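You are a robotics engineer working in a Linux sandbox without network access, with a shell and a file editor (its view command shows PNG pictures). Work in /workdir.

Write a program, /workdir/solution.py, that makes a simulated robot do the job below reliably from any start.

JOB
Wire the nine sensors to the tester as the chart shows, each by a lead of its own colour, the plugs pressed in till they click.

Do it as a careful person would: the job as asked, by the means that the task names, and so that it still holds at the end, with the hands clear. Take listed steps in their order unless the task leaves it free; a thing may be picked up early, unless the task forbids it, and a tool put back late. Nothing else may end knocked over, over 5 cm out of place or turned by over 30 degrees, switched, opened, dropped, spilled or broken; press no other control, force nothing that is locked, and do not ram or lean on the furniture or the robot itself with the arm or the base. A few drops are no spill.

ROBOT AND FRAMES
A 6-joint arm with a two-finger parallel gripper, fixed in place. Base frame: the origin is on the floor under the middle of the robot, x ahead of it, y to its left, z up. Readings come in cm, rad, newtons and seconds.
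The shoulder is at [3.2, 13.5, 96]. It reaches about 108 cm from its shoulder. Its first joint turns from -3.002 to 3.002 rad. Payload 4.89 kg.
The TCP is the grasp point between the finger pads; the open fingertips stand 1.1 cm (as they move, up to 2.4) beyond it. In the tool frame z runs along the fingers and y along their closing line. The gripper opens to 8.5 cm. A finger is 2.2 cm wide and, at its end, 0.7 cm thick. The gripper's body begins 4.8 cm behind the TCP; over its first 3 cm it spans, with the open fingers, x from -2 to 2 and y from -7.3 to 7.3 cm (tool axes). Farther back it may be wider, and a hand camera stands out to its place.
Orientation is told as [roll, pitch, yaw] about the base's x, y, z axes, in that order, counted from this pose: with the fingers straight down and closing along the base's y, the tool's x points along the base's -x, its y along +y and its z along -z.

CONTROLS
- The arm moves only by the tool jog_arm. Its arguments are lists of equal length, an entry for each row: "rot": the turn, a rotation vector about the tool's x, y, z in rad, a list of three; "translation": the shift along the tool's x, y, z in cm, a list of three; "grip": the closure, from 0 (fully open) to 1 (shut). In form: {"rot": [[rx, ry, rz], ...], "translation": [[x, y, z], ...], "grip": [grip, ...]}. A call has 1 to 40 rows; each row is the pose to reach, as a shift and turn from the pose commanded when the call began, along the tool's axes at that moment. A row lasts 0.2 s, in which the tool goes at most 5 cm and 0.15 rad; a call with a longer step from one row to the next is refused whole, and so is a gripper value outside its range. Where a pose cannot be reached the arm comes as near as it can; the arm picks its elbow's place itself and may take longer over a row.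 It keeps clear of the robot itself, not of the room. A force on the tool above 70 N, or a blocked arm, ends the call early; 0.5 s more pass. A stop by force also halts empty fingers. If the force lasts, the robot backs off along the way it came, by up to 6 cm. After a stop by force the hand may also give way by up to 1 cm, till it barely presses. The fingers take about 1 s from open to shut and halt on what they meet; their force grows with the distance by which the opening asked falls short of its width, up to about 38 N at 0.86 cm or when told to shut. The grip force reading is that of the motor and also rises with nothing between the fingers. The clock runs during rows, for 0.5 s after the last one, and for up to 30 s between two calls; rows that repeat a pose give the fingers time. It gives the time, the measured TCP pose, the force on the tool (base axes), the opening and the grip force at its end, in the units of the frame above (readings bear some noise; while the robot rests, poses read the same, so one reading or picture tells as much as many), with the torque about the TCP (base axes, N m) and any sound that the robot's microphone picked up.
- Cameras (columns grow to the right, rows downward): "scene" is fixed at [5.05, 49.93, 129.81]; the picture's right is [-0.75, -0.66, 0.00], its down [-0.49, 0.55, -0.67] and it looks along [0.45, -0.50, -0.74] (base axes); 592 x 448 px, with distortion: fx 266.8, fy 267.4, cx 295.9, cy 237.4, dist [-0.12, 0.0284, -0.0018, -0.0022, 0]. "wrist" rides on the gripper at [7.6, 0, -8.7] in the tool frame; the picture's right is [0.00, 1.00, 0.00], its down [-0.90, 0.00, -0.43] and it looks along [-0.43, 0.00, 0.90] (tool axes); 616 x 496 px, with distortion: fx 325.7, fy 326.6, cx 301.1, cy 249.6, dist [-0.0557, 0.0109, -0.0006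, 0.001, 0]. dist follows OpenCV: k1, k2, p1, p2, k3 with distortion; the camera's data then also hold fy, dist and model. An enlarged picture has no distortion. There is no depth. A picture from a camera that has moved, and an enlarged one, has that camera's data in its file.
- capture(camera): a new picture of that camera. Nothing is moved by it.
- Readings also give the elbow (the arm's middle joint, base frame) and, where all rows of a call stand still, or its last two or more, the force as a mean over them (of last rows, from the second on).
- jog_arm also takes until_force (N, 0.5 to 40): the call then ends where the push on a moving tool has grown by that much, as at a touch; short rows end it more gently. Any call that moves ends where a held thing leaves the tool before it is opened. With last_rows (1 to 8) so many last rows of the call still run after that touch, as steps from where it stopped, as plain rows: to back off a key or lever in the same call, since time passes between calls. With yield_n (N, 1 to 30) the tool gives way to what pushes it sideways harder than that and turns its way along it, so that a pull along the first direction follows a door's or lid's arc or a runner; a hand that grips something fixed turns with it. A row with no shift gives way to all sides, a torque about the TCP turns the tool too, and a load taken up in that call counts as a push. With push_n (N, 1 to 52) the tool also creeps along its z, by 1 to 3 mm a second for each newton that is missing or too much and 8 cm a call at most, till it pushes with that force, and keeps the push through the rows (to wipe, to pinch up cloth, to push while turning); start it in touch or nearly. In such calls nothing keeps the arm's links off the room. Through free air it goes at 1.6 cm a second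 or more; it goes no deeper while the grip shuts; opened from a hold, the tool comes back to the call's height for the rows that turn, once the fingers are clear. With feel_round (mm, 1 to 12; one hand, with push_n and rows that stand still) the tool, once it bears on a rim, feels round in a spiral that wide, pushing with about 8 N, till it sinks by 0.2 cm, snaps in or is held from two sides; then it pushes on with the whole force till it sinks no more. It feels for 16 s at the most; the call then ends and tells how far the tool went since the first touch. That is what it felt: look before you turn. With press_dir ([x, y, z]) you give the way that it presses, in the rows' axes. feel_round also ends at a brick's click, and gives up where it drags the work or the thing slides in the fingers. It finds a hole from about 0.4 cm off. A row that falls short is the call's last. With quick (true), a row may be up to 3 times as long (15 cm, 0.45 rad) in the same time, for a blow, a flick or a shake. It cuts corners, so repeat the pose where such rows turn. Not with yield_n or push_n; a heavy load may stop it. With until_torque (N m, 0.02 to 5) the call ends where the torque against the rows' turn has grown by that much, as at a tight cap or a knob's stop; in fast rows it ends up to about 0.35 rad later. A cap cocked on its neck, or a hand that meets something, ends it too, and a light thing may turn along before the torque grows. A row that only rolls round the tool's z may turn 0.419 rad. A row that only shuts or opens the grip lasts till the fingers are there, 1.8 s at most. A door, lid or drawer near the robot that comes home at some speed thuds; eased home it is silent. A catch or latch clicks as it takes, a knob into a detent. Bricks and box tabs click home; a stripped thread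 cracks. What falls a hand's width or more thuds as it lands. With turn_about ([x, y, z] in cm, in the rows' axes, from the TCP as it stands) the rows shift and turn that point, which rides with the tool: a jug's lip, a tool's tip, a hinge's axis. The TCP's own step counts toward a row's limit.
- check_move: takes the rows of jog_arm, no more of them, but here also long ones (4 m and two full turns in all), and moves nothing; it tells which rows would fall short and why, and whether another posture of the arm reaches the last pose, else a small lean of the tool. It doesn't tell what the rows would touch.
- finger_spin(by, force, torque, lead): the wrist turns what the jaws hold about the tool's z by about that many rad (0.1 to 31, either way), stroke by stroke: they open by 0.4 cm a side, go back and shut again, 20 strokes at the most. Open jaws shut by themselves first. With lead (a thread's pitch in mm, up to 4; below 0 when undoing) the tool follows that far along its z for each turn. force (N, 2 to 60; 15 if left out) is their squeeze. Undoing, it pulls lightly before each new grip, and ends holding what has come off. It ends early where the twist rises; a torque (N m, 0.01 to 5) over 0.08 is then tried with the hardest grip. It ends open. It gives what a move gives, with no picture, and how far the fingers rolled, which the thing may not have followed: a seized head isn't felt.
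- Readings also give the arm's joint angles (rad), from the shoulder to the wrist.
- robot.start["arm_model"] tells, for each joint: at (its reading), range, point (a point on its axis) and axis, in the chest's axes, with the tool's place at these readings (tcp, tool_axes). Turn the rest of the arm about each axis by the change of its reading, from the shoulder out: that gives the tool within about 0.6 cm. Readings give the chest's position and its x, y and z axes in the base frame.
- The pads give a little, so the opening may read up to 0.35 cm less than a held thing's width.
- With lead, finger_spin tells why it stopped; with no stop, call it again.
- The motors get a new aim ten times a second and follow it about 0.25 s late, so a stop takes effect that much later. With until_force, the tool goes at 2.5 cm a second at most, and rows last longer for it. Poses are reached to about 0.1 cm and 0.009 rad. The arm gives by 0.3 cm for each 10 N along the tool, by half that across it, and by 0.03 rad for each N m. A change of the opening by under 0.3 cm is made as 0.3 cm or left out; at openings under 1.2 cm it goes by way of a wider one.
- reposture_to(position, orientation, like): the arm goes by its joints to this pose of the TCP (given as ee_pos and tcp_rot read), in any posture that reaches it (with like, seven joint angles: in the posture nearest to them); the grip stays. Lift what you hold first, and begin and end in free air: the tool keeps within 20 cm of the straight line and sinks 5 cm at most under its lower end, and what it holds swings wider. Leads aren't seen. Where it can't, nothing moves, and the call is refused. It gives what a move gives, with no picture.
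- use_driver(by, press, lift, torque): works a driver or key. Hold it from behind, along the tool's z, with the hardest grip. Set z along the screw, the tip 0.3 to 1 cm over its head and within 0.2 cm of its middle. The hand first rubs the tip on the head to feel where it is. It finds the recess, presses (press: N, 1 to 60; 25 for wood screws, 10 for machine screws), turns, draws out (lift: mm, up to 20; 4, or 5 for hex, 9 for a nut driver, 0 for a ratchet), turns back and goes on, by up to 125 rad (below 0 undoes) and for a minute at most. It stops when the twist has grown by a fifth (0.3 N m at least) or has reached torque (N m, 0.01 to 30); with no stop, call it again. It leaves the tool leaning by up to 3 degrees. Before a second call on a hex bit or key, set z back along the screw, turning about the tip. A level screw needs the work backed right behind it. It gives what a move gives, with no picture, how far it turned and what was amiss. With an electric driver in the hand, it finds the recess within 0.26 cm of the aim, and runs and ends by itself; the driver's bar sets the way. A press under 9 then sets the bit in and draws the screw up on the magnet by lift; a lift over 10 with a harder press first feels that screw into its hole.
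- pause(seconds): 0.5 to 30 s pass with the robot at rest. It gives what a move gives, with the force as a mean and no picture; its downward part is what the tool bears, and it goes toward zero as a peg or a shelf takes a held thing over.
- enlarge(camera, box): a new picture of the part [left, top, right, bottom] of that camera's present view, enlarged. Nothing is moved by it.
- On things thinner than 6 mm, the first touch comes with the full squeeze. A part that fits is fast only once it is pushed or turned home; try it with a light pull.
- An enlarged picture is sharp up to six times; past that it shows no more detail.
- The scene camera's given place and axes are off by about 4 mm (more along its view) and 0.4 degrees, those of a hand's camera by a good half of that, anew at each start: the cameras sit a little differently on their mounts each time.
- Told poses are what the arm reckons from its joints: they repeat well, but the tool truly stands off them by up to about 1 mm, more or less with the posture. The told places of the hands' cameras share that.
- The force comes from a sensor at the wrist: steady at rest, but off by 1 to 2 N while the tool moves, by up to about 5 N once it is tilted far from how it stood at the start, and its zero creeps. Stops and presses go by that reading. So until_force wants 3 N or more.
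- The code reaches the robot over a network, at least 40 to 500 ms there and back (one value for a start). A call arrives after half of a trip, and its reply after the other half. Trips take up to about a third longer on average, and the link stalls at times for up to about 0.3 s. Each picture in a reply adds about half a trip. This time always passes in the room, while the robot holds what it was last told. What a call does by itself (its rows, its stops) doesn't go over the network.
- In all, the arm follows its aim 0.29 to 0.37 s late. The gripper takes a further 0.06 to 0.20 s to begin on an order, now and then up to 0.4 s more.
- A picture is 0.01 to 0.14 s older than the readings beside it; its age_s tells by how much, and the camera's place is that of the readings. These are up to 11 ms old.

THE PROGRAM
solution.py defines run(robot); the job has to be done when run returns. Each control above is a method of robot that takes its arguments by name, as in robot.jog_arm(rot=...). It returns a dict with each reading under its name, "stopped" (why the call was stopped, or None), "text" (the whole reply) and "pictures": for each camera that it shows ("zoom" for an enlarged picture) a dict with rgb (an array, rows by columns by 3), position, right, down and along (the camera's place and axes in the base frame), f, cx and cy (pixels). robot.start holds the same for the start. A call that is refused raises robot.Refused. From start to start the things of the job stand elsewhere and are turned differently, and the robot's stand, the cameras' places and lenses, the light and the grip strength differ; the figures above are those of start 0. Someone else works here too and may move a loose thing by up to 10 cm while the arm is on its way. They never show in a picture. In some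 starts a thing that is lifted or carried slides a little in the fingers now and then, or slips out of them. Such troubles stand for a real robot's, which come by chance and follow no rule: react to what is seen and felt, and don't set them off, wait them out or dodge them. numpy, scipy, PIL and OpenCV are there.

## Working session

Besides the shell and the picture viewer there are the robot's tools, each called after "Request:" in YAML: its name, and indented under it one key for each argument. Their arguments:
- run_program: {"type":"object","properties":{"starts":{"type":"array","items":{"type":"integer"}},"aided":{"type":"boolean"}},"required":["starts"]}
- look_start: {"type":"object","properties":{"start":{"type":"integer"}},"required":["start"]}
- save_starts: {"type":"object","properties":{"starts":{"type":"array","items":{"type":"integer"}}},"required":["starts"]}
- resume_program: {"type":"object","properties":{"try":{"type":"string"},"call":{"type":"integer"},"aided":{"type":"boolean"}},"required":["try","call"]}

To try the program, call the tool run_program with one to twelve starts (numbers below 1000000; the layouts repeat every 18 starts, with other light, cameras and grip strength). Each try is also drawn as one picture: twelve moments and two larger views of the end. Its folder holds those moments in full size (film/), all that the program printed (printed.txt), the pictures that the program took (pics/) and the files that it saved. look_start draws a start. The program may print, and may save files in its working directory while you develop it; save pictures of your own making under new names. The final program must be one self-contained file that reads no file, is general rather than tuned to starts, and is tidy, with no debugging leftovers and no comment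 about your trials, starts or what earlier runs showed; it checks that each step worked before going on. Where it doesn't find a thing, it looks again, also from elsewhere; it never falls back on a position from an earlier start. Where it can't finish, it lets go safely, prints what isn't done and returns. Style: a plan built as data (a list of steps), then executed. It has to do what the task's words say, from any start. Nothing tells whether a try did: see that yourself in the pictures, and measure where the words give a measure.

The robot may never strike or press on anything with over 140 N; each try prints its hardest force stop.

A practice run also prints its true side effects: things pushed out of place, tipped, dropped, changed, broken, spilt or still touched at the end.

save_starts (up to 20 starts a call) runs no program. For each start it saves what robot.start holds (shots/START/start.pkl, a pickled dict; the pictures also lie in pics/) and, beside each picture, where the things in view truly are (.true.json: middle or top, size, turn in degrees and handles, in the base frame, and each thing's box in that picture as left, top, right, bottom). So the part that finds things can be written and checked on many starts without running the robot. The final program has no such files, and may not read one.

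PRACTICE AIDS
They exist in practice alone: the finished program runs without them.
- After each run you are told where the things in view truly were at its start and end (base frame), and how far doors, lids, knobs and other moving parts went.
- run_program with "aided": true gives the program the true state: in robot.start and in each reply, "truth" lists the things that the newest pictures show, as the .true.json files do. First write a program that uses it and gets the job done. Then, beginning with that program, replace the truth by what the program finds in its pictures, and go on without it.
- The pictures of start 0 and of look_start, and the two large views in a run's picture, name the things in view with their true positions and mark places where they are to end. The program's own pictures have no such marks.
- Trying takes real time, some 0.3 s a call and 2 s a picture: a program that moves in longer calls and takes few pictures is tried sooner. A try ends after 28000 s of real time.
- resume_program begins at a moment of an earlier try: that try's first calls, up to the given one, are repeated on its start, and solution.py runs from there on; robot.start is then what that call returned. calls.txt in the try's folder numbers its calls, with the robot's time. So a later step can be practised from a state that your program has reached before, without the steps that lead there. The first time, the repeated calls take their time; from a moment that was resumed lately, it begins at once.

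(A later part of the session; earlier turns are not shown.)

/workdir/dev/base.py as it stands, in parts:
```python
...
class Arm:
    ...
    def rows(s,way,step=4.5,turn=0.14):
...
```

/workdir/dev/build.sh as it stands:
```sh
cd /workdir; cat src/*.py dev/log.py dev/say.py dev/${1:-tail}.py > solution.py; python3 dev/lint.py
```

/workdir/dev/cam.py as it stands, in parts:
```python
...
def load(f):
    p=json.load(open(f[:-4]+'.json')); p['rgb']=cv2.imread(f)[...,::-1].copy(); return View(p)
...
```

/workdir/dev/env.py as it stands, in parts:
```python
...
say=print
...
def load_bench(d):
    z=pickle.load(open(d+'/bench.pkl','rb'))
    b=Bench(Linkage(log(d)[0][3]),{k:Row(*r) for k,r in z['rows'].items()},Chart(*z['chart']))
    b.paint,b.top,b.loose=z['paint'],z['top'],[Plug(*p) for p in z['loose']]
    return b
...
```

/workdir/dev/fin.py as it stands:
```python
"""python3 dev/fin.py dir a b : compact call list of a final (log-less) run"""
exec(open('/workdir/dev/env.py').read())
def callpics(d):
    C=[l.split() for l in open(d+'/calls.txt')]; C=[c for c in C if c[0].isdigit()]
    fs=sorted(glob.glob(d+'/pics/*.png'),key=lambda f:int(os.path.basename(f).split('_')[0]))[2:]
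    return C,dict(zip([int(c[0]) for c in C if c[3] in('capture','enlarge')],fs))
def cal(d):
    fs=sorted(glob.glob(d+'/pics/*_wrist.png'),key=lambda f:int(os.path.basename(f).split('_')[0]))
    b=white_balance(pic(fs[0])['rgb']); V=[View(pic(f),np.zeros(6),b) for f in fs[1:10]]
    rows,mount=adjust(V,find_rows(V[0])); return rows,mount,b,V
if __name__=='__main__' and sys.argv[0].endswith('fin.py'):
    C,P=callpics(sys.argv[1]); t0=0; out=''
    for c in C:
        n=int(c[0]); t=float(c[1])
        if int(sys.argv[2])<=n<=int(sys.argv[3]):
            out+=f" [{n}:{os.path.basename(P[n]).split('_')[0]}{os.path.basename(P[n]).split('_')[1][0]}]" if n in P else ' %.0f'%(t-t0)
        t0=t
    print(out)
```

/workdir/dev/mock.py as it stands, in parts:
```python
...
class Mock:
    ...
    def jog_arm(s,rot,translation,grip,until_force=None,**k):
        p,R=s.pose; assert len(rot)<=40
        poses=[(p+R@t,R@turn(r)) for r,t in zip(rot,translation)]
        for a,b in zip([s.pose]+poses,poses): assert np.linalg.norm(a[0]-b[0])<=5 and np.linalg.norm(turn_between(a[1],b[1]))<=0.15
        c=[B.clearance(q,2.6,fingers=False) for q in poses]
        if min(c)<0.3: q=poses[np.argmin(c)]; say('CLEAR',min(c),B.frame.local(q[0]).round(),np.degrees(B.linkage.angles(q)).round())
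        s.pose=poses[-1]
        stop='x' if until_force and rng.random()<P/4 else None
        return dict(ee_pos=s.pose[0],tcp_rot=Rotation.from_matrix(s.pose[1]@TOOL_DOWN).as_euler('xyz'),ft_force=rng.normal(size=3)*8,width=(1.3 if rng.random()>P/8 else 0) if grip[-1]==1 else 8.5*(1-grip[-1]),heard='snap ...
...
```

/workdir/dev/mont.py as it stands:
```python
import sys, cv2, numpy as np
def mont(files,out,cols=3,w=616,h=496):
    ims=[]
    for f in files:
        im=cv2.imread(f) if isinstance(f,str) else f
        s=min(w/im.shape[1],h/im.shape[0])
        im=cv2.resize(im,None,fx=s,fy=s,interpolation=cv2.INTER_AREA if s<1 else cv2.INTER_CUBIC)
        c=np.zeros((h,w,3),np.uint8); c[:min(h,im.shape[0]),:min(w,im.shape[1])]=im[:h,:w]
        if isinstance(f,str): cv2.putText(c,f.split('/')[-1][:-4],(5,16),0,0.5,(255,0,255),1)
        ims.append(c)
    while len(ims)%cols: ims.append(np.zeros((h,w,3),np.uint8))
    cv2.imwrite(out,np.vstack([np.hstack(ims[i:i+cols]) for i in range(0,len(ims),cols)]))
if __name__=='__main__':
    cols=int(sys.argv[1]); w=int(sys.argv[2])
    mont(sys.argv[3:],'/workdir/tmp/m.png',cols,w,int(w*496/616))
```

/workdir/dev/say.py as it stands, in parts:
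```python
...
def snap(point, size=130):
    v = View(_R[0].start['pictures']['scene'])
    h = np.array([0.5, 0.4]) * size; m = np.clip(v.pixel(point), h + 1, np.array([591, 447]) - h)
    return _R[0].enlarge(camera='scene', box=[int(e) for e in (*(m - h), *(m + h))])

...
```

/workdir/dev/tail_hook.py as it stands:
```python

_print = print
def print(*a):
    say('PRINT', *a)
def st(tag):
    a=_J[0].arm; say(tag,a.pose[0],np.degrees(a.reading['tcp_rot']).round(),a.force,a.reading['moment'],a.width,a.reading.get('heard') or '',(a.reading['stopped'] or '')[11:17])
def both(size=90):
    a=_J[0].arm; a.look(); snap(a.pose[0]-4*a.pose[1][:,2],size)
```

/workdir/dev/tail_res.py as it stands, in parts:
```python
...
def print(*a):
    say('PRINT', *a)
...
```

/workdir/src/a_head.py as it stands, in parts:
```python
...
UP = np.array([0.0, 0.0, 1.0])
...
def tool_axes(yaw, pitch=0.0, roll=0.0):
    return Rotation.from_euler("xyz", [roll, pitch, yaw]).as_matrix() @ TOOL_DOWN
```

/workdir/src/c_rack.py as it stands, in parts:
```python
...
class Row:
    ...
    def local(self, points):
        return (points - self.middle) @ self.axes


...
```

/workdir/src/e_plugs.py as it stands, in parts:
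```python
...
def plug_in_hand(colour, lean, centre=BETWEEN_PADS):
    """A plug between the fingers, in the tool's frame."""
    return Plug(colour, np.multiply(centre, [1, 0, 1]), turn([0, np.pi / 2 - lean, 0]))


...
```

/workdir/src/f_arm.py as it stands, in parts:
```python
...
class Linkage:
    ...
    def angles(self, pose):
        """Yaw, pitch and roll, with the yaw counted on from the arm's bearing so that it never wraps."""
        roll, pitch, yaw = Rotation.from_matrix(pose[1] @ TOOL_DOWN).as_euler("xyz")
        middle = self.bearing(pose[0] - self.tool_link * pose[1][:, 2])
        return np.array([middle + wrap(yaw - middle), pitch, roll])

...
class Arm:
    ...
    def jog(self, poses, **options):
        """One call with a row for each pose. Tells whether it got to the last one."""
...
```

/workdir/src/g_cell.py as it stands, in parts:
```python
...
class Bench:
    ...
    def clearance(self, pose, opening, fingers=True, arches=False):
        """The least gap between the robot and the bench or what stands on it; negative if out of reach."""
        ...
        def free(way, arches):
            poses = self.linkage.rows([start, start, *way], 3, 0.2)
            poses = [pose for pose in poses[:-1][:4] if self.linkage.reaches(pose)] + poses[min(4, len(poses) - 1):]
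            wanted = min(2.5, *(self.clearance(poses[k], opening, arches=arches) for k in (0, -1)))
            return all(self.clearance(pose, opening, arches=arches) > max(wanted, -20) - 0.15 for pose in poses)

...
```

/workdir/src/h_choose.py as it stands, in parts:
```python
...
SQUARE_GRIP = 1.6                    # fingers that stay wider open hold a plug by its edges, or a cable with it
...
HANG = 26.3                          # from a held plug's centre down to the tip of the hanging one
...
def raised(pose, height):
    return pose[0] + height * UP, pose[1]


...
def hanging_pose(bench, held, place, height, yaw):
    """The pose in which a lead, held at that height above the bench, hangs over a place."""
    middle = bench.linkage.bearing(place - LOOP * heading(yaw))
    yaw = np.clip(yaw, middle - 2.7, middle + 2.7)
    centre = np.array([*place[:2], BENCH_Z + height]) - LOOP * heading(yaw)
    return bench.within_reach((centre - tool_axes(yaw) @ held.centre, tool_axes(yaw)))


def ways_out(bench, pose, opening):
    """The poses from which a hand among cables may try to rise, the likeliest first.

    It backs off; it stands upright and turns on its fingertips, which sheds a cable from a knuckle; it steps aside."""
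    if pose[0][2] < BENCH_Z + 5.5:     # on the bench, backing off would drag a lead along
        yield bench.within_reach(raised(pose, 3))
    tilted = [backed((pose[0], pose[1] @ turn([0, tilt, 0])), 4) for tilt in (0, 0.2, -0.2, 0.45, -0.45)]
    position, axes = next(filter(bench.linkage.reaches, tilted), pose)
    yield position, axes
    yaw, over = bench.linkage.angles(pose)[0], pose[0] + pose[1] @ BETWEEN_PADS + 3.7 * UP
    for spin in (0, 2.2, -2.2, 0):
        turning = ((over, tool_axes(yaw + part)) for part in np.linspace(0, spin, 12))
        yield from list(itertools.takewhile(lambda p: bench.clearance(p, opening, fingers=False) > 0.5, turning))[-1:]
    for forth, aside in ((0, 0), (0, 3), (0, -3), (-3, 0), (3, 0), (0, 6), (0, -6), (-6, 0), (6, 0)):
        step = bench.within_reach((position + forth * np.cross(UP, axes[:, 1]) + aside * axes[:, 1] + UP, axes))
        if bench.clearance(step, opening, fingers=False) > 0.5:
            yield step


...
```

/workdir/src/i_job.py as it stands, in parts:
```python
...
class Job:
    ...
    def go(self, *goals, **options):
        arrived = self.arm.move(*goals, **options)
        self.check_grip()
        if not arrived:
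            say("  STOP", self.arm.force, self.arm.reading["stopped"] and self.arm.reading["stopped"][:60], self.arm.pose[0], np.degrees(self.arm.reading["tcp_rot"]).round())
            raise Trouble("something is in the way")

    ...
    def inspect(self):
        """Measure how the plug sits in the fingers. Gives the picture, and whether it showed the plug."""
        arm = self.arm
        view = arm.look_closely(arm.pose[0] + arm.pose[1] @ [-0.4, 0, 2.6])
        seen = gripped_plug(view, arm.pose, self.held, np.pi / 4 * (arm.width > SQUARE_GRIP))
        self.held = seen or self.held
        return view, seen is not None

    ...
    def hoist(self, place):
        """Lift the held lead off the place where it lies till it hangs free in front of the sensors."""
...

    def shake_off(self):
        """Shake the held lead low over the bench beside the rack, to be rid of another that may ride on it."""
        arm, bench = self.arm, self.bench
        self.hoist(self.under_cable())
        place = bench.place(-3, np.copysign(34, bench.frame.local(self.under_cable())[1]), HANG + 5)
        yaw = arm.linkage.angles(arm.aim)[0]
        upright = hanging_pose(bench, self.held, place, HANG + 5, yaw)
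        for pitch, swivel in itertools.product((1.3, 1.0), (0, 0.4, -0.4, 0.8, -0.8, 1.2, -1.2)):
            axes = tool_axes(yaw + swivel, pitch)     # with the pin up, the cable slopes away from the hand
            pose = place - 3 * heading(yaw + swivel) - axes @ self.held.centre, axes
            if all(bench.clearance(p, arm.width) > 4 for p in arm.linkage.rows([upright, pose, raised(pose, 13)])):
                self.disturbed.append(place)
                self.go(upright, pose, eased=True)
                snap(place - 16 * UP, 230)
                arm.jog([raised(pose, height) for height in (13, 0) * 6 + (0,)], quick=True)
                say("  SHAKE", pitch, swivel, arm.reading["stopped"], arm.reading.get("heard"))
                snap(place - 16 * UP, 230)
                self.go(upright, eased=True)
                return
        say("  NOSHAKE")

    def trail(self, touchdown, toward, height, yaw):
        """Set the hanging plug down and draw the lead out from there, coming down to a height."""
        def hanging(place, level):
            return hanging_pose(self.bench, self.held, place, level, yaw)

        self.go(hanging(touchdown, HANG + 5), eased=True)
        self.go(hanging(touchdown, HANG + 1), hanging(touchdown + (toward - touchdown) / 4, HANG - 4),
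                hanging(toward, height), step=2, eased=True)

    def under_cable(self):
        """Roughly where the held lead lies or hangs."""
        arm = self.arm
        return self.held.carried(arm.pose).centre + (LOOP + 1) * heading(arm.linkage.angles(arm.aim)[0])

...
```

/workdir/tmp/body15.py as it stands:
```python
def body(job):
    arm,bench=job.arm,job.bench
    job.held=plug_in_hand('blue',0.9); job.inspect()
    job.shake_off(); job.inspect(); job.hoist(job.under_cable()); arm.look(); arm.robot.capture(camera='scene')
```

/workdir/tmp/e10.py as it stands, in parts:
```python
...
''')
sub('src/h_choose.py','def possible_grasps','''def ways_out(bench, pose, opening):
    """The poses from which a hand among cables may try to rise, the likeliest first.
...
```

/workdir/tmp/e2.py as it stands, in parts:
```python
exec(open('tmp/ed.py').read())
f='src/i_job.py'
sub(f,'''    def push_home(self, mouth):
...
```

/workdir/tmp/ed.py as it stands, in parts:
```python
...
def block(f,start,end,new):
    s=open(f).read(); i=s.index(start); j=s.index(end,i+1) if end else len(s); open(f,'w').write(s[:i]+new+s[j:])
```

Request:
resume_program:
  try: "060_start223"
  call: 323
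  aided: true

```text
start 223: the program ran to its end; ended at 918 s after 13 calls; force stops 0; side effects: pt lead8 b is still touched; picture: runs/069_start223/film.png
truly, at the start (base frame, cm): red lead middle [58.6, 30.0, 74.3]; red plug middle [58.7, 20.6, 74.7], turned -78.0 degrees; red plug middle [62.6, 21.5, 74.7], turned -42.0 degrees; yellow lead middle [69.7, 37.4, 74.3]; yellow plug middle [66.9, 28.4, 74.7], turned -97.0 degrees; yellow plug middle [70.9, 28.0, 74.7], turned -60.0 degrees; blue lead middle [57.1, -21.3, 74.3]; blue plug middle [59.2, -12.1, 74.7], turned -23.0 degrees; blue plug middle [62.8, -13.7, 74.7], turned 9.0 degrees; red lead middle [82.9, 42.7, 74.3]; red plug middle [77.6, 34.6, 74.7], turned 64.0 degrees; red plug middle [81.8, 33.6, 74.7], turned -137.0 degrees; yellow lead middle [63.6, -6.1, 74.3]; yellow plug middle [63.8, 3.4, 74.7], turned -81.0 degrees; yellow plug middle [67.5, 1.8, 74.7], turned -69.0 degrees; blue lead middle [81.6, -35.1, 74.7]
truly, at the end (base frame, cm): red lead middle [79.1, 5.4, 86.8]; red plug middle [75.5, -4.0, 82.0], turned -91.0 degrees; red plug middle [86.0, 12.0, 82.4], turned 79.0 degrees; yellow lead middle [81.1, 10.5, 83.7]; yellow plug middle [75.5, 16.0, 82.0], turned -105.0 degrees; yellow plug middle [86.0, 8.0, 82.4], turned 173.0 degrees; blue lead middle [82.0, 2.1, 84.9]; blue plug middle [86.0, -4.0, 82.4], turned 86.0 degrees; blue plug middle [75.6, 11.9, 82.1], turned 75.0 degrees; red lead middle [82.9, 42.7, 74.3]; red plug middle [77.6, 34.6, 74.7], turned 64.0 degrees; red plug middle [81.8, 33.6, 74.7], turned -137.0 degrees; yellow lead middle [80.5, -0.6, 82.6]; yellow plug middle [86.0, 4.0, 82.4], turned -19.0 degrees; yellow plug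 middle [75.5, -8.1, 82.1], turned 74.0 degrees; blue lead middle [67.6, -43.6, 74.6]
```

```bash
cd /workdir; d=$(ls -d runs/* | tail -1); cut -c1-220 $d/say.txt; python3 dev/mont.py 3 520 $(ls $d/pics/*.png | tail -5); cp tmp/m.png tmp/m1.png; cat tmp/v6.txt
```

```text
   2   876     5   held (array([-0.3 ,  0.01,  2.55]), 45.7) 0.99 0.38
   7   904    67   SHAKE 1.3 0.4 None thud, thud
  10   909    78   held (array([-0.26,  0.03,  2.55]), 45.8) 0.99 0.98
```

View /workdir/tmp/m1.png

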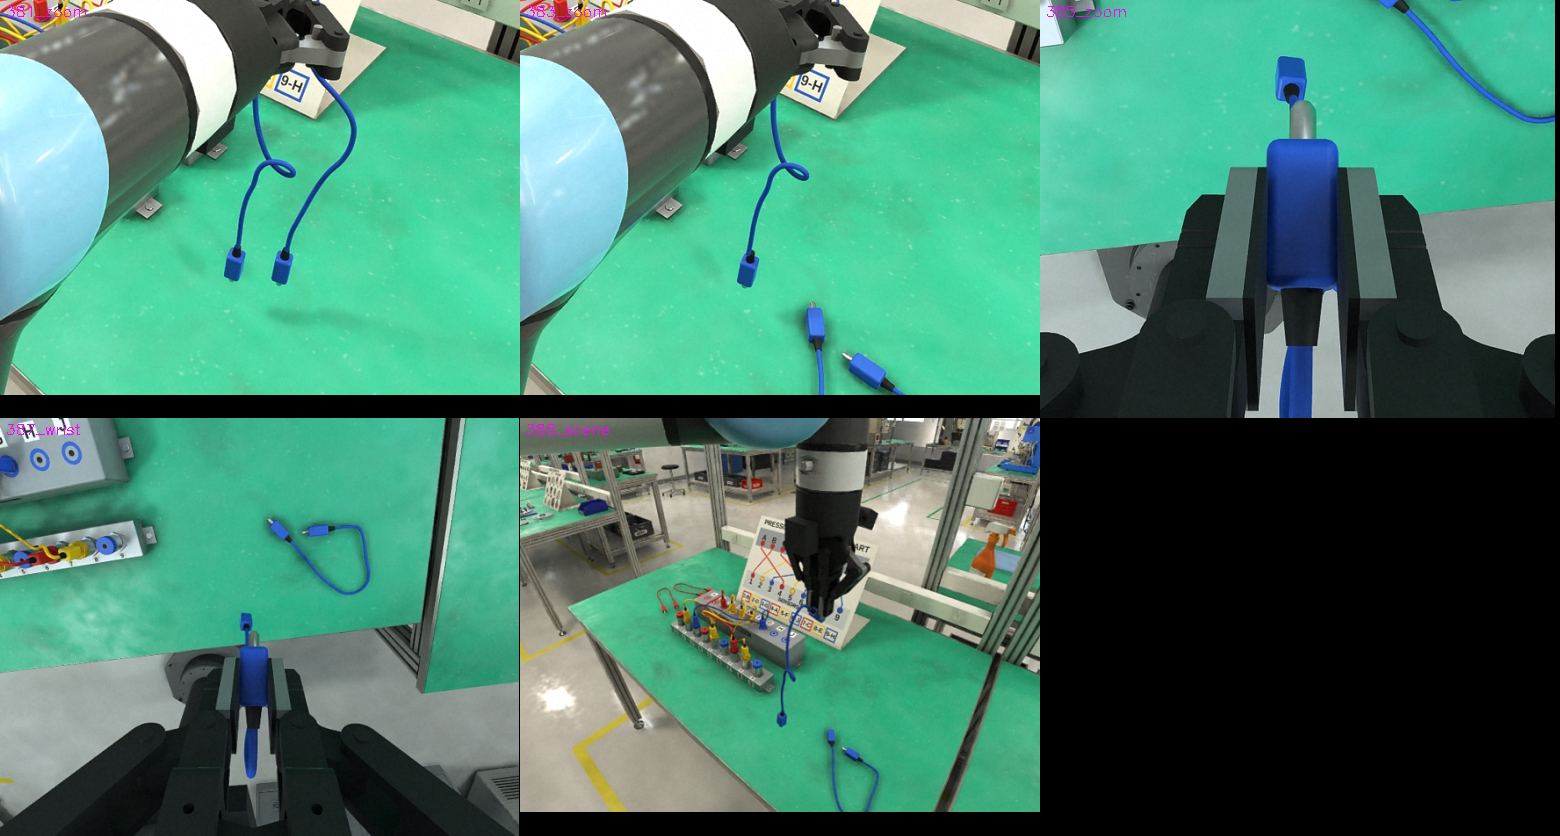

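```bash
cd /workdir && python3 - <<'E'
from tmp.ed import *
g='src/h_choose.py'; f='src/i_job.py'
block(f,'    def shake_off(','    def trail(','''    def shake_off(self):
        """Shake the held lead low over the bench beside the rack, to be rid of another that may ride on it."""
        arm, bench = self.arm, self.bench
        self.hoist(self.under_cable())
        place = bench.place(0, np.copysign(33, bench.frame.local(self.under_cable())[1]), 19)
        upright = hanging_pose(bench, self.held, place, HANG + 5, arm.linkage.angles(arm.aim)[0])
        if pose := shaking_pose(bench, self.held, place, upright):
            self.disturbed.append(place)
            self.go(upright, raised(pose, 11), eased=True)
            for low, high in ((0, 8), (9, 22)):
                self.go(raised(pose, low), step=2)
                snap(place - 5 * UP, 230)
                arm.jog([raised(pose, high), raised(pose, low)] * 5, quick=True)
                say("  SHAKE", arm.reading["stopped"], arm.reading.get("heard"))
            self.go(raised(pose, 13), upright, eased=True)
            snap(place - 5 * UP, 230)

''')
sub(g,'def ways_out(','''def shaking_pose(bench, held, place, start):
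    """A pose with the held plug at a place, pin up, so that its cable slopes away from the hand. None if none is free."""
    for pitch, swivel in itertools.product((1.3, 1.0), (0, 0.4, -0.4, 0.8, -0.8, 1.2, -1.2)):
        axes = tool_axes(bench.linkage.angles(start)[0] + swivel, pitch)
        pose = place - axes @ held.centre, axes
        way = bench.linkage.rows([start, raised(pose, 11), pose, raised(pose, 22)])
        if all(bench.clearance(step, SQUARE_GRIP, arches=True) > 2 for step in way):
            return pose
    return None


def ways_out(''')
E
cat > tmp/t9.py <<'E'
exec(open('/workdir/dev/env.py').read())
for k in (0,11,5,13):
    B=load_bench(f'/workdir/runs/012_start{k}'); B.seated={('sensor',8):0,('sensor',0):0}; h=plug_in_hand('red',1.0); print(k,B.frame.middle,B.frame.yaw)
    for side in (-1,1):
        place=B.place(0,33*side,19); o=[]
        for yaw in np.radians(np.arange(-150,151,30)):
            u=hanging_pose(B,h,place,HANG+5,yaw); p=shaking_pose(B,h,place,u)
            o.append('-' if p is None else '%d/%d'%tuple(np.degrees(B.linkage.angles(p))[:2]))
        print(side,*o)
E
python3 tmp/t9.py; cat tmp/v6.txt
```

```text
0 [75.45 -5.95 80.64] 0.00021542548505368726
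-1 -127/74 -165/74 -135/74 -128/57 - - - - 112/57 114/57 116/57
1 -142/74 -142/74 -135/74 -128/57 - - - 105/57 158/74 142/57 150/57
11 [80.5  -1.09 80.61] -0.0016639372190959856
-1 -127/74 -165/74 -158/74 - - - - 128/57 112/57 118/57 120/57
1 -139/57 -119/57 -135/74 -128/57 - - - - 158/74 165/74 149/57
5 [47.05 45.63 80.65] 0.784809073762443
-1 -145/74 -119/74 -89/74 -60/74 -75/74 -68/74 - - 90/57 165/57 172/57
1 -92/57 -90/74 -88/74 -82/57 -75/57 -68/57 - - 158/57 165/57 218/74
13 [ 75.44 -16.05  80.59] -0.000646477170414929
-1 -172/74 -165/74 - - - - - - 112/57 109/57 111/57
1 -149/74 -142/74 -135/74 -128/57 - - 98/57 105/57 89/57 142/57 149/74
```

```bash
cd /workdir && python3 - <<'E'
from tmp.ed import *
g='src/h_choose.py'
sub(g,'itertools.product((1.3, 1.0), (0, 0.4, -0.4, 0.8, -0.8, 1.2, -1.2))','itertools.product((1.3, 1.0), sorted(np.linspace(-2.8, 2.8, 15), key=abs))')
sub(g,'so that its cable slopes away from the hand. None if none is free.','so that its cable slopes away from the hand; or None.')
E
python3 tmp/t9.py; sleep 100; cat tmp/v6.txt; python3 dev/mkhook.py tmp/body15.py
```

```text
0 [75.45 -5.95 80.64] 0.00021542548505368726
-1 -172/74 -165/74 -135/74 -174/74 -167/74 114/57 121/57 - 112/57 114/57 116/57
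1 -142/74 -142/74 -135/74 -128/57 -121/57 -137/74 144/57 -139/74 158/74 142/57 150/57
11 [80.5  -1.09 80.61] -0.0016639372190959856
-1 -172/74 -165/74 -158/74 -174/74 -167/57 114/57 121/57 128/57 112/57 118/57 120/57
1 -139/57 -119/57 -135/74 -128/57 -121/57 -137/74 144/57 151/57 158/74 165/74 149/57
5 [47.05 45.63 80.65] 0.784809073762443
-1 -145/74 -119/74 -89/74 -60/74 -75/74 -68/74 -61/74 -77/74 -132/74 165/57 172/57
1 -92/57 -90/74 -88/74 -82/57 -75/57 -68/57 -84/57 151/57 158/57 211/74 218/74
13 [ 75.44 -16.05  80.59] -0.000646477170414929
-1 -172/74 -165/74 -181/57 - - 114/57 - - 112/57 109/57 111/57
1 -149/74 -142/74 -135/74 -151/74 -144/74 -137/74 98/57 151/74 89/57 97/57 149/74
206 L8: 5:3.3 8:3.8 3:3.6 9:14.9 6:13.8 2:0.0 7:1.0 1:3.8 4:13.1
207 L9: 2:0.7 7:2.7 1:13.5 4:12.0 8:2.9 5:5.9 3:4.2 9:6.1 6:12.3
208 L10: 5:0.9 3:2.5* 8:1.8 2:2.3 7:7.8 1:18.1 9:6.8 6:18.5 4:6.2
209 L11: 2:10.8 7:1.4* 1:7.0 8:1.3 4:18.2 5:0.7* 3:9.0 9:0.7* 6:16.2
210 L12: 5:3.7 8:3.2 2:2.4 3:4.3 9:8.7 6:20.4 7:5.6 1:9.8 4:12.6
211 L13: 2:0.7* 7:1.5 8:1.4 1:7.7 4:19.8 5:3.1 3:3.0 9:14.2 6:5.9
212 L14: 2:8.1 7:1.7 8:0.7* 5:4.2 1:0.7 3:4.2 9:8.1 6:20.9 4:0.7*
213 L15: 5:0.0* 8:3.7 3:0.7* 2:9.7 9:12.8 6:13.8 7:0.0* 1:9.2 4:13.9
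214 L16: 2:5.0 7:0.7* 8:0.5 1:1.3 4:9.1 5:4.8 3:6.9 9:6.5 6:21.6
215 L17: 2:2.7 7:2.0* 8:0.0 5:0.0* 1:3.0 4:0.6 3:3.8 9:0.8 6:19.1
216 L0: 2:6.9 7:1.4 8:6.6 5:1.6 3:7.4 9:14.2 6:12.8 1:3.6* 4:2.4
217 L1: 5:4.8 8:4.0 2:4.8 3:1.7 9:5.4 6:13.5 7:5.5 1:3.4* 4:1.3
218 L2: 5:2.9 8:3.5 3:2.1 2:3.8* 9:1.9 6:10.5 7:4.2 1:6.2 4:1.0
219 L3: 5:5.6 8:1.5 2:1.3 3:5.3 9:0.6 6:20.9 7:6.8 1:10.4 4:11.2
220 L4: 5:0.8 3:2.6 9:9.9 8:4.9 2:3.9 7:10.0 6:14.6 1:7.3 4:19.7
221 L5: 2:2.1 7:0.0 8:1.3 5:6.9 3:11.2 9:1.8 1:15.9 4:12.6 6:15.0
222 L6: 8:9.4 5:2.9* 3:2.4 2:8.0 9:5.4 6:2.7 7:5.0 1:3.2 4:8.6
223 L7: 8:3.0 2:6.3 7:0.3 1:2.6 4:19.8 5:0.9 3:2.7 9:0.6* 6:0.7
```

Request:
resume_program:
  try: "060_start223"
  call: 323
  aided: true

```text
start 223: the program ran to its end; ended at 926 s after 17 calls; force stops 0; side effects: pt lead8 b is still touched; picture: runs/070_start223/film.png
truly, at the start (base frame, cm): red lead middle [58.6, 30.0, 74.3]; red plug middle [58.7, 20.6, 74.7], turned -78.0 degrees; red plug middle [62.6, 21.5, 74.7], turned -42.0 degrees; yellow lead middle [69.7, 37.4, 74.3]; yellow plug middle [66.9, 28.4, 74.7], turned -97.0 degrees; yellow plug middle [70.9, 28.0, 74.7], turned -60.0 degrees; blue lead middle [57.1, -21.3, 74.3]; blue plug middle [59.2, -12.1, 74.7], turned -23.0 degrees; blue plug middle [62.8, -13.7, 74.7], turned 9.0 degrees; red lead middle [82.9, 42.7, 74.3]; red plug middle [77.6, 34.6, 74.7], turned 64.0 degrees; red plug middle [81.8, 33.6, 74.7], turned -137.0 degrees; yellow lead middle [63.6, -6.1, 74.3]; yellow plug middle [63.8, 3.4, 74.7], turned -81.0 degrees; yellow plug middle [67.5, 1.8, 74.7], turned -69.0 degrees; blue lead middle [81.6, -35.1, 74.7]
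truly, at the end (base frame, cm): red lead middle [79.1, 5.4, 86.8]; red plug middle [75.5, -4.0, 82.0], turned -91.0 degrees; red plug middle [86.0, 12.0, 82.4], turned 79.0 degrees; yellow lead middle [81.1, 10.5, 83.7]; yellow plug middle [75.5, 16.0, 82.0], turned -105.0 degrees; yellow plug middle [86.0, 8.0, 82.4], turned 173.0 degrees; blue lead middle [82.0, 2.1, 84.9]; blue plug middle [86.0, -4.0, 82.4], turned 86.0 degrees; blue plug middle [75.6, 11.9, 82.1], turned 75.0 degrees; red lead middle [82.9, 42.7, 74.3]; red plug middle [77.6, 34.6, 74.7], turned 64.0 degrees; red plug middle [81.8, 33.6, 74.7], turned -137.0 degrees; yellow lead middle [80.5, -0.6, 82.6]; yellow plug middle [86.0, 4.0, 82.4], turned -19.0 degrees; yellow plug middle [75.5, -8.1, 82.1], turned 74.0 degrees; blue lead middle [67.7, -41.2, 76.5]
```

```bash
cd /workdir; d=$(ls -d runs/* | tail -1); cut -c1-220 $d/say.txt; cat tmp/v6.txt;  python3 dev/mont.py 3 480 $(ls $d/pics/*.png | tail -6); cp tmp/m.png tmp/m1.png
```

```text
   2   876     4   held (array([-0.3 ,  0.01,  2.55]), 45.7) 0.99 0.39
   8   906    74   SHAKE None None
  11   911    84   SHAKE None None
  14   916    95   held (array([-0.3 ,  0.01,  2.56]), 45.6) 0.99 0.98
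206 L8: 5:3.3 8:3.8 3:3.6 9:14.9 6:13.8 2:0.0 7:1.0 1:3.8 4:13.1
207 L9: 2:0.7 7:2.7 1:13.5 4:12.0 8:2.9 5:5.9 3:4.2 9:6.1 6:12.3
208 L10: 5:0.9 3:2.5* 8:1.8 2:2.3 7:7.8 1:18.1 9:6.8 6:18.5 4:6.2
209 L11: 2:10.8 7:1.4* 1:7.0 8:1.3 4:18.2 5:0.7* 3:9.0 9:0.7* 6:16.2
210 L12: 5:3.7 8:3.2 2:2.4 3:4.3 9:8.7 6:20.4 7:5.6 1:9.8 4:12.6
211 L13: 2:0.7* 7:1.5 8:1.4 1:7.7 4:19.8 5:3.1 3:3.0 9:14.2 6:5.9
212 L14: 2:8.1 7:1.7 8:0.7* 5:4.2 1:0.7 3:4.2 9:8.1 6:20.9 4:0.7*
213 L15: 5:0.0* 8:3.7 3:0.7* 2:9.7 9:12.8 6:13.8 7:0.0* 1:9.2 4:13.9
214 L16: 2:5.0 7:0.7* 8:0.5 1:1.3 4:9.1 5:4.8 3:6.9 9:6.5 6:21.6
215 L17: 2:2.7 7:2.0* 8:0.0 5:0.0* 1:3.0 4:0.6 3:3.8 9:0.8 6:19.1
216 L0: 2:6.9 7:1.4 8:6.6 5:1.6 3:7.4 9:14.2 6:12.8 1:3.6* 4:2.4
217 L1: 5:4.8 8:4.0 2:4.8 3:1.7 9:5.4 6:13.5 7:5.5 1:3.4* 4:1.3
218 L2: 5:2.9 8:3.5 3:2.1 2:3.8* 9:1.9 6:10.5 7:4.2 1:6.2 4:1.0
219 L3: 5:5.6 8:1.5 2:1.3 3:5.3 9:0.6 6:20.9 7:6.8 1:10.4 4:11.2
220 L4: 5:0.8 3:2.6 9:9.9 8:4.9 2:3.9 7:10.0 6:14.6 1:7.3 4:19.7
221 L5: 2:2.1 7:0.0 8:1.3 5:6.9 3:11.2 9:1.8 1:15.9 4:12.6 6:15.0
222 L6: 8:9.4 5:2.9* 3:2.4 2:8.0 9:5.4 6:2.7 7:5.0 1:3.2 4:8.6
223 L7: 8:3.0 2:6.3 7:0.3 1:2.6 4:19.8 5:0.9 3:2.7 9:0.6* 6:0.7
```

View /workdir/tmp/m1.png

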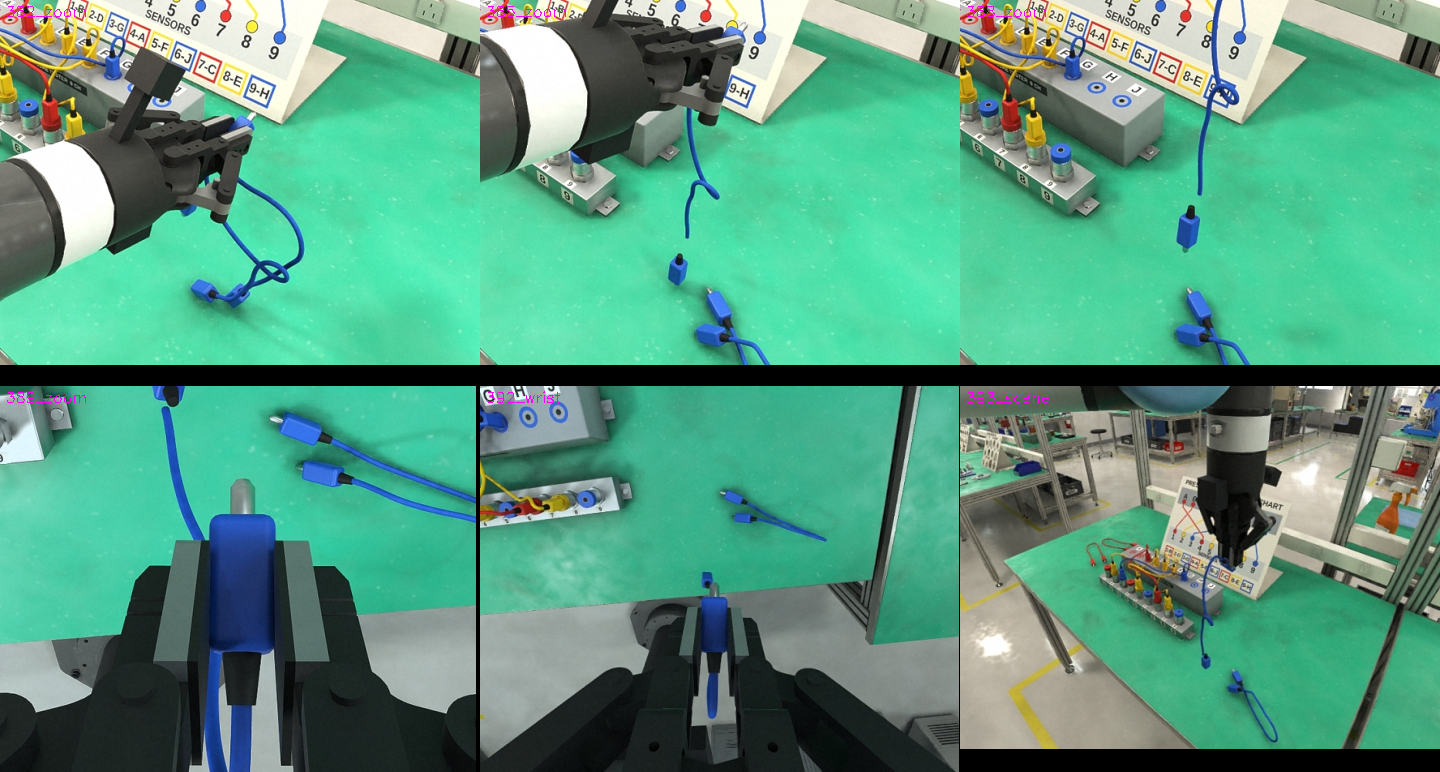

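```bash
cd /workdir && d=$(ls -d runs/* | tail -1); python3 - <<E
import cv2,numpy as np,glob
f=sorted(glob.glob('$d/pics/*.png'))[-6:]
a=cv2.imread(f[1])[240:400,180:340]; b=cv2.imread(f[2])[200:360,220:380]; c=cv2.imread(f[3])[0:160,140:300]; e=cv2.imread(f[5])[310:370,275:335]; w=cv2.imread(f[4])[230:290,265:325]
cv2.imwrite('tmp/m.png',np.hstack([cv2.resize(x,(360,360),interpolation=cv2.INTER_CUBIC) for x in (a,b,c,w,e)]))
import pickle
F=open('$d/log.pkl','rb')
while True:
    try: n,name,k,o,t=pickle.load(F)
    except Exception: break
    print(n,name,o.get('clock'),o.get('ft_force'),o.get('heard'),[p.get('age_s') for p in o['pictures'].values()],round(t))
E
```

```text
0 start 875.1 [3.7, 2.4, 1.0] None [0.037] 0
1 pause 876.5 [3.5, 2.5, 1.2] None [] 3
2 enlarge None None None [0.051] 4
3 jog_arm 885.9 [1.0, 0.7, 0.1] None [] 27
4 jog_arm 895.2 [-0.2, -0.1, 0.1] None [] 48
5 jog_arm 900.1 [4.6, 2.7, 1.0] None [] 60
6 jog_arm 902.3 [4.5, 2.4, 1.1] None [] 65
7 enlarge None None None [0.037] 66
8 jog_arm 905.7 [4.2, 2.7, 1.7] None [] 74
9 jog_arm 907.6 [4.3, 2.8, 0.4] None [] 77
10 enlarge None None None [0.078] 78
11 jog_arm 911.1 [3.8, 2.4, 1.2] None [] 84
12 jog_arm 915.6 [-0.1, -0.4, -0.2] None [] 92
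13 enlarge None None None [0.079] 93
14 enlarge None None None [0.053] 95
15 jog_arm 925.4 [0.2, -0.2, 0.5] None [] 111
16 capture None None None [0.042] 113
17 capture None None None [0.046] 114
```

View /workdir/tmp/m.png

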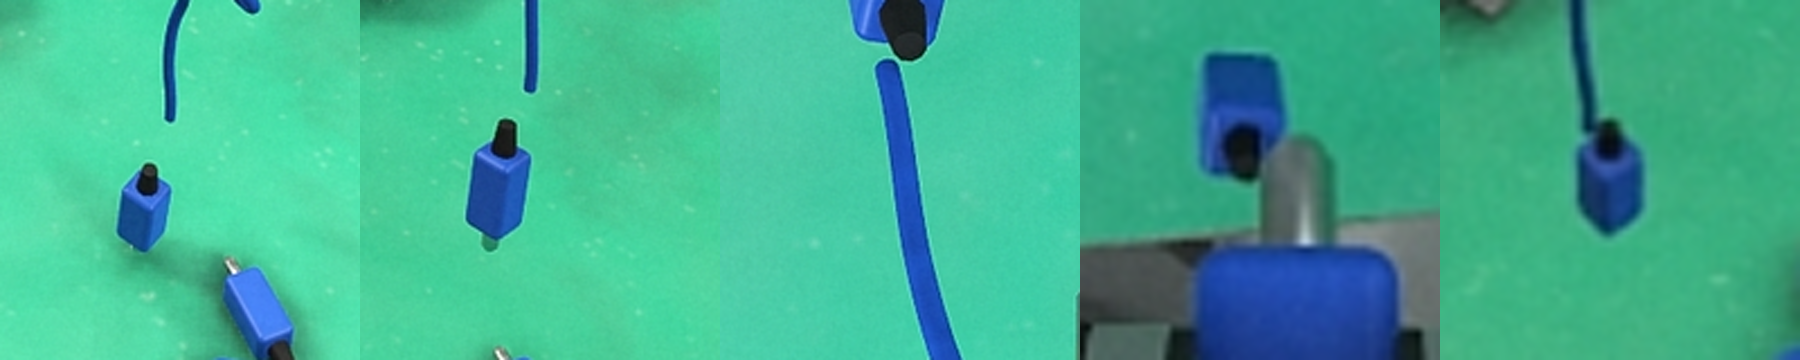

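```bash
cd /workdir && cat > tmp/body15.py <<'E'
def body(job):
    arm,bench=job.arm,job.bench
    job.held=plug_in_hand('blue',0.9); job.inspect()
    job.shake_off(); job.hoist(job.under_cable())
    for i in range(3):
        arm.robot.pause(seconds=8); snap(job.under_cable()-24*UP,80)
E
python3 dev/mkhook.py tmp/body15.py
```

```text
(no output)
```

Request:
resume_program:
  try: "060_start223"
  call: 323
  aided: true

```text
start 223: the program ran to its end; ended at 952 s after 20 calls; force stops 0; side effects: pt lead8 b is still touched; picture: runs/071_start223/film.png
truly, at the start (base frame, cm): red lead middle [58.6, 30.0, 74.3]; red plug middle [58.7, 20.6, 74.7], turned -78.0 degrees; red plug middle [62.6, 21.5, 74.7], turned -42.0 degrees; yellow lead middle [69.7, 37.4, 74.3]; yellow plug middle [66.9, 28.4, 74.7], turned -97.0 degrees; yellow plug middle [70.9, 28.0, 74.7], turned -60.0 degrees; blue lead middle [57.1, -21.3, 74.3]; blue plug middle [59.2, -12.1, 74.7], turned -23.0 degrees; blue plug middle [62.8, -13.7, 74.7], turned 9.0 degrees; red lead middle [82.9, 42.7, 74.3]; red plug middle [77.6, 34.6, 74.7], turned 64.0 degrees; red plug middle [81.8, 33.6, 74.7], turned -137.0 degrees; yellow lead middle [63.6, -6.1, 74.3]; yellow plug middle [63.8, 3.4, 74.7], turned -81.0 degrees; yellow plug middle [67.5, 1.8, 74.7], turned -69.0 degrees; blue lead middle [81.6, -35.1, 74.7]
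truly, at the end (base frame, cm): red lead middle [79.1, 5.4, 86.8]; red plug middle [75.5, -4.0, 82.0], turned -91.0 degrees; red plug middle [86.0, 12.0, 82.4], turned 79.0 degrees; yellow lead middle [81.1, 10.5, 83.7]; yellow plug middle [75.5, 16.0, 82.0], turned -105.0 degrees; yellow plug middle [86.0, 8.0, 82.4], turned 173.0 degrees; blue lead middle [82.0, 2.1, 84.9]; blue plug middle [86.0, -4.0, 82.4], turned 86.0 degrees; blue plug middle [75.6, 11.9, 82.1], turned 75.0 degrees; red lead middle [82.9, 42.7, 74.3]; red plug middle [77.6, 34.6, 74.7], turned 64.0 degrees; red plug middle [81.8, 33.6, 74.7], turned -137.0 degrees; yellow lead middle [80.5, -0.6, 82.6]; yellow plug middle [86.0, 4.0, 82.4], turned -19.0 degrees; yellow plug middle [75.5, -8.1, 82.1], turned 74.0 degrees; blue lead middle [65.5, -39.5, 74.3]
```

```bash
cd /workdir; d=$(ls -d runs/* | tail -1); cut -c1-220 $d/say.txt;  python3 dev/mont.py 5 330 $(ls $d/pics/*.png | tail -5)
```

```text
   2   876     4   held (array([-0.3 ,  0.01,  2.55]), 45.7) 0.99 0.35
   8   906    72   SHAKE None thud
  11   911    81   SHAKE None None
```

View /workdir/tmp/m.png

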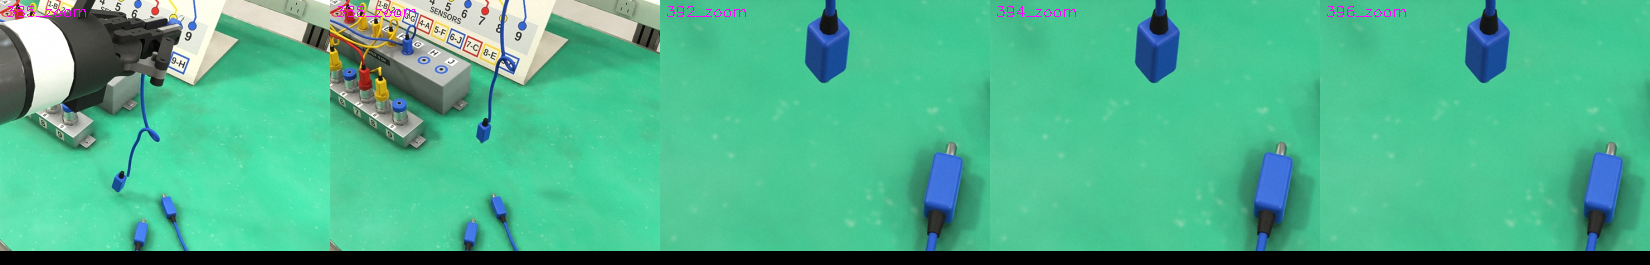

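```bash
cd /workdir && sh dev/build.sh; sed -i 's/for a,b in zip(\[s.pose\]+poses,poses): assert np.linalg.norm(a\[0\]-b\[0\])<=5 and/for a,b in zip([s.pose]+poses,poses): assert np.linalg.norm(a[0]-b[0])<=(15 if k.get("quick") else 5) and/' dev/mock.py; (python3 dev/mock.py 15 0.1 2 > tmp/o1.txt &  python3 dev/mock.py 11 0.2 3 > tmp/o2.txt; wait); for f in tmp/o1.txt tmp/o2.txt; do grep -c SHAKE $f; grep '!!' $f; tail -c 300 $f; done; mkdir -p bak/r072; cp src/* bak/r072/
```

```text
4
679>CLEAR -0.21 [0. 2. 1.] [ 83. -30. -0.] S(w0.3 z-1.3 F-9)* D3.35 y82/117 U M<694>(20 -0 t-20) P50/c3 y-86 -1.3 * * S(w0.3 z-1.3 F0)* D3.35 <745>RISES s5:inf <745>RESEAT ('sensor', 4) 67 18 <748>CLEAR 0.08 [-0. -2. 2.] [ 75. -30. -0.] <754>PRINT All nine sensors are wired.  end ['754', '0', '11']
3
(w0.3 z-1.3 F1)* D3.35 <1661>RISES s4:0.30 s6:inf s8:0.30 s9:inf t1:inf t2:inf t8:0.30 <1661>RESEAT ('sensor', 5) 26 18 <1668>RESEAT ('tester', 1) 26 18 <1675>RESEAT ('sensor', 8) 26 18 <1682>RESEAT ('tester', 0) 26 18 <1690>PRINT Not wired or not fully home: 8-E, 9-H, 4-A.  end ['1690', '0', '25']
```

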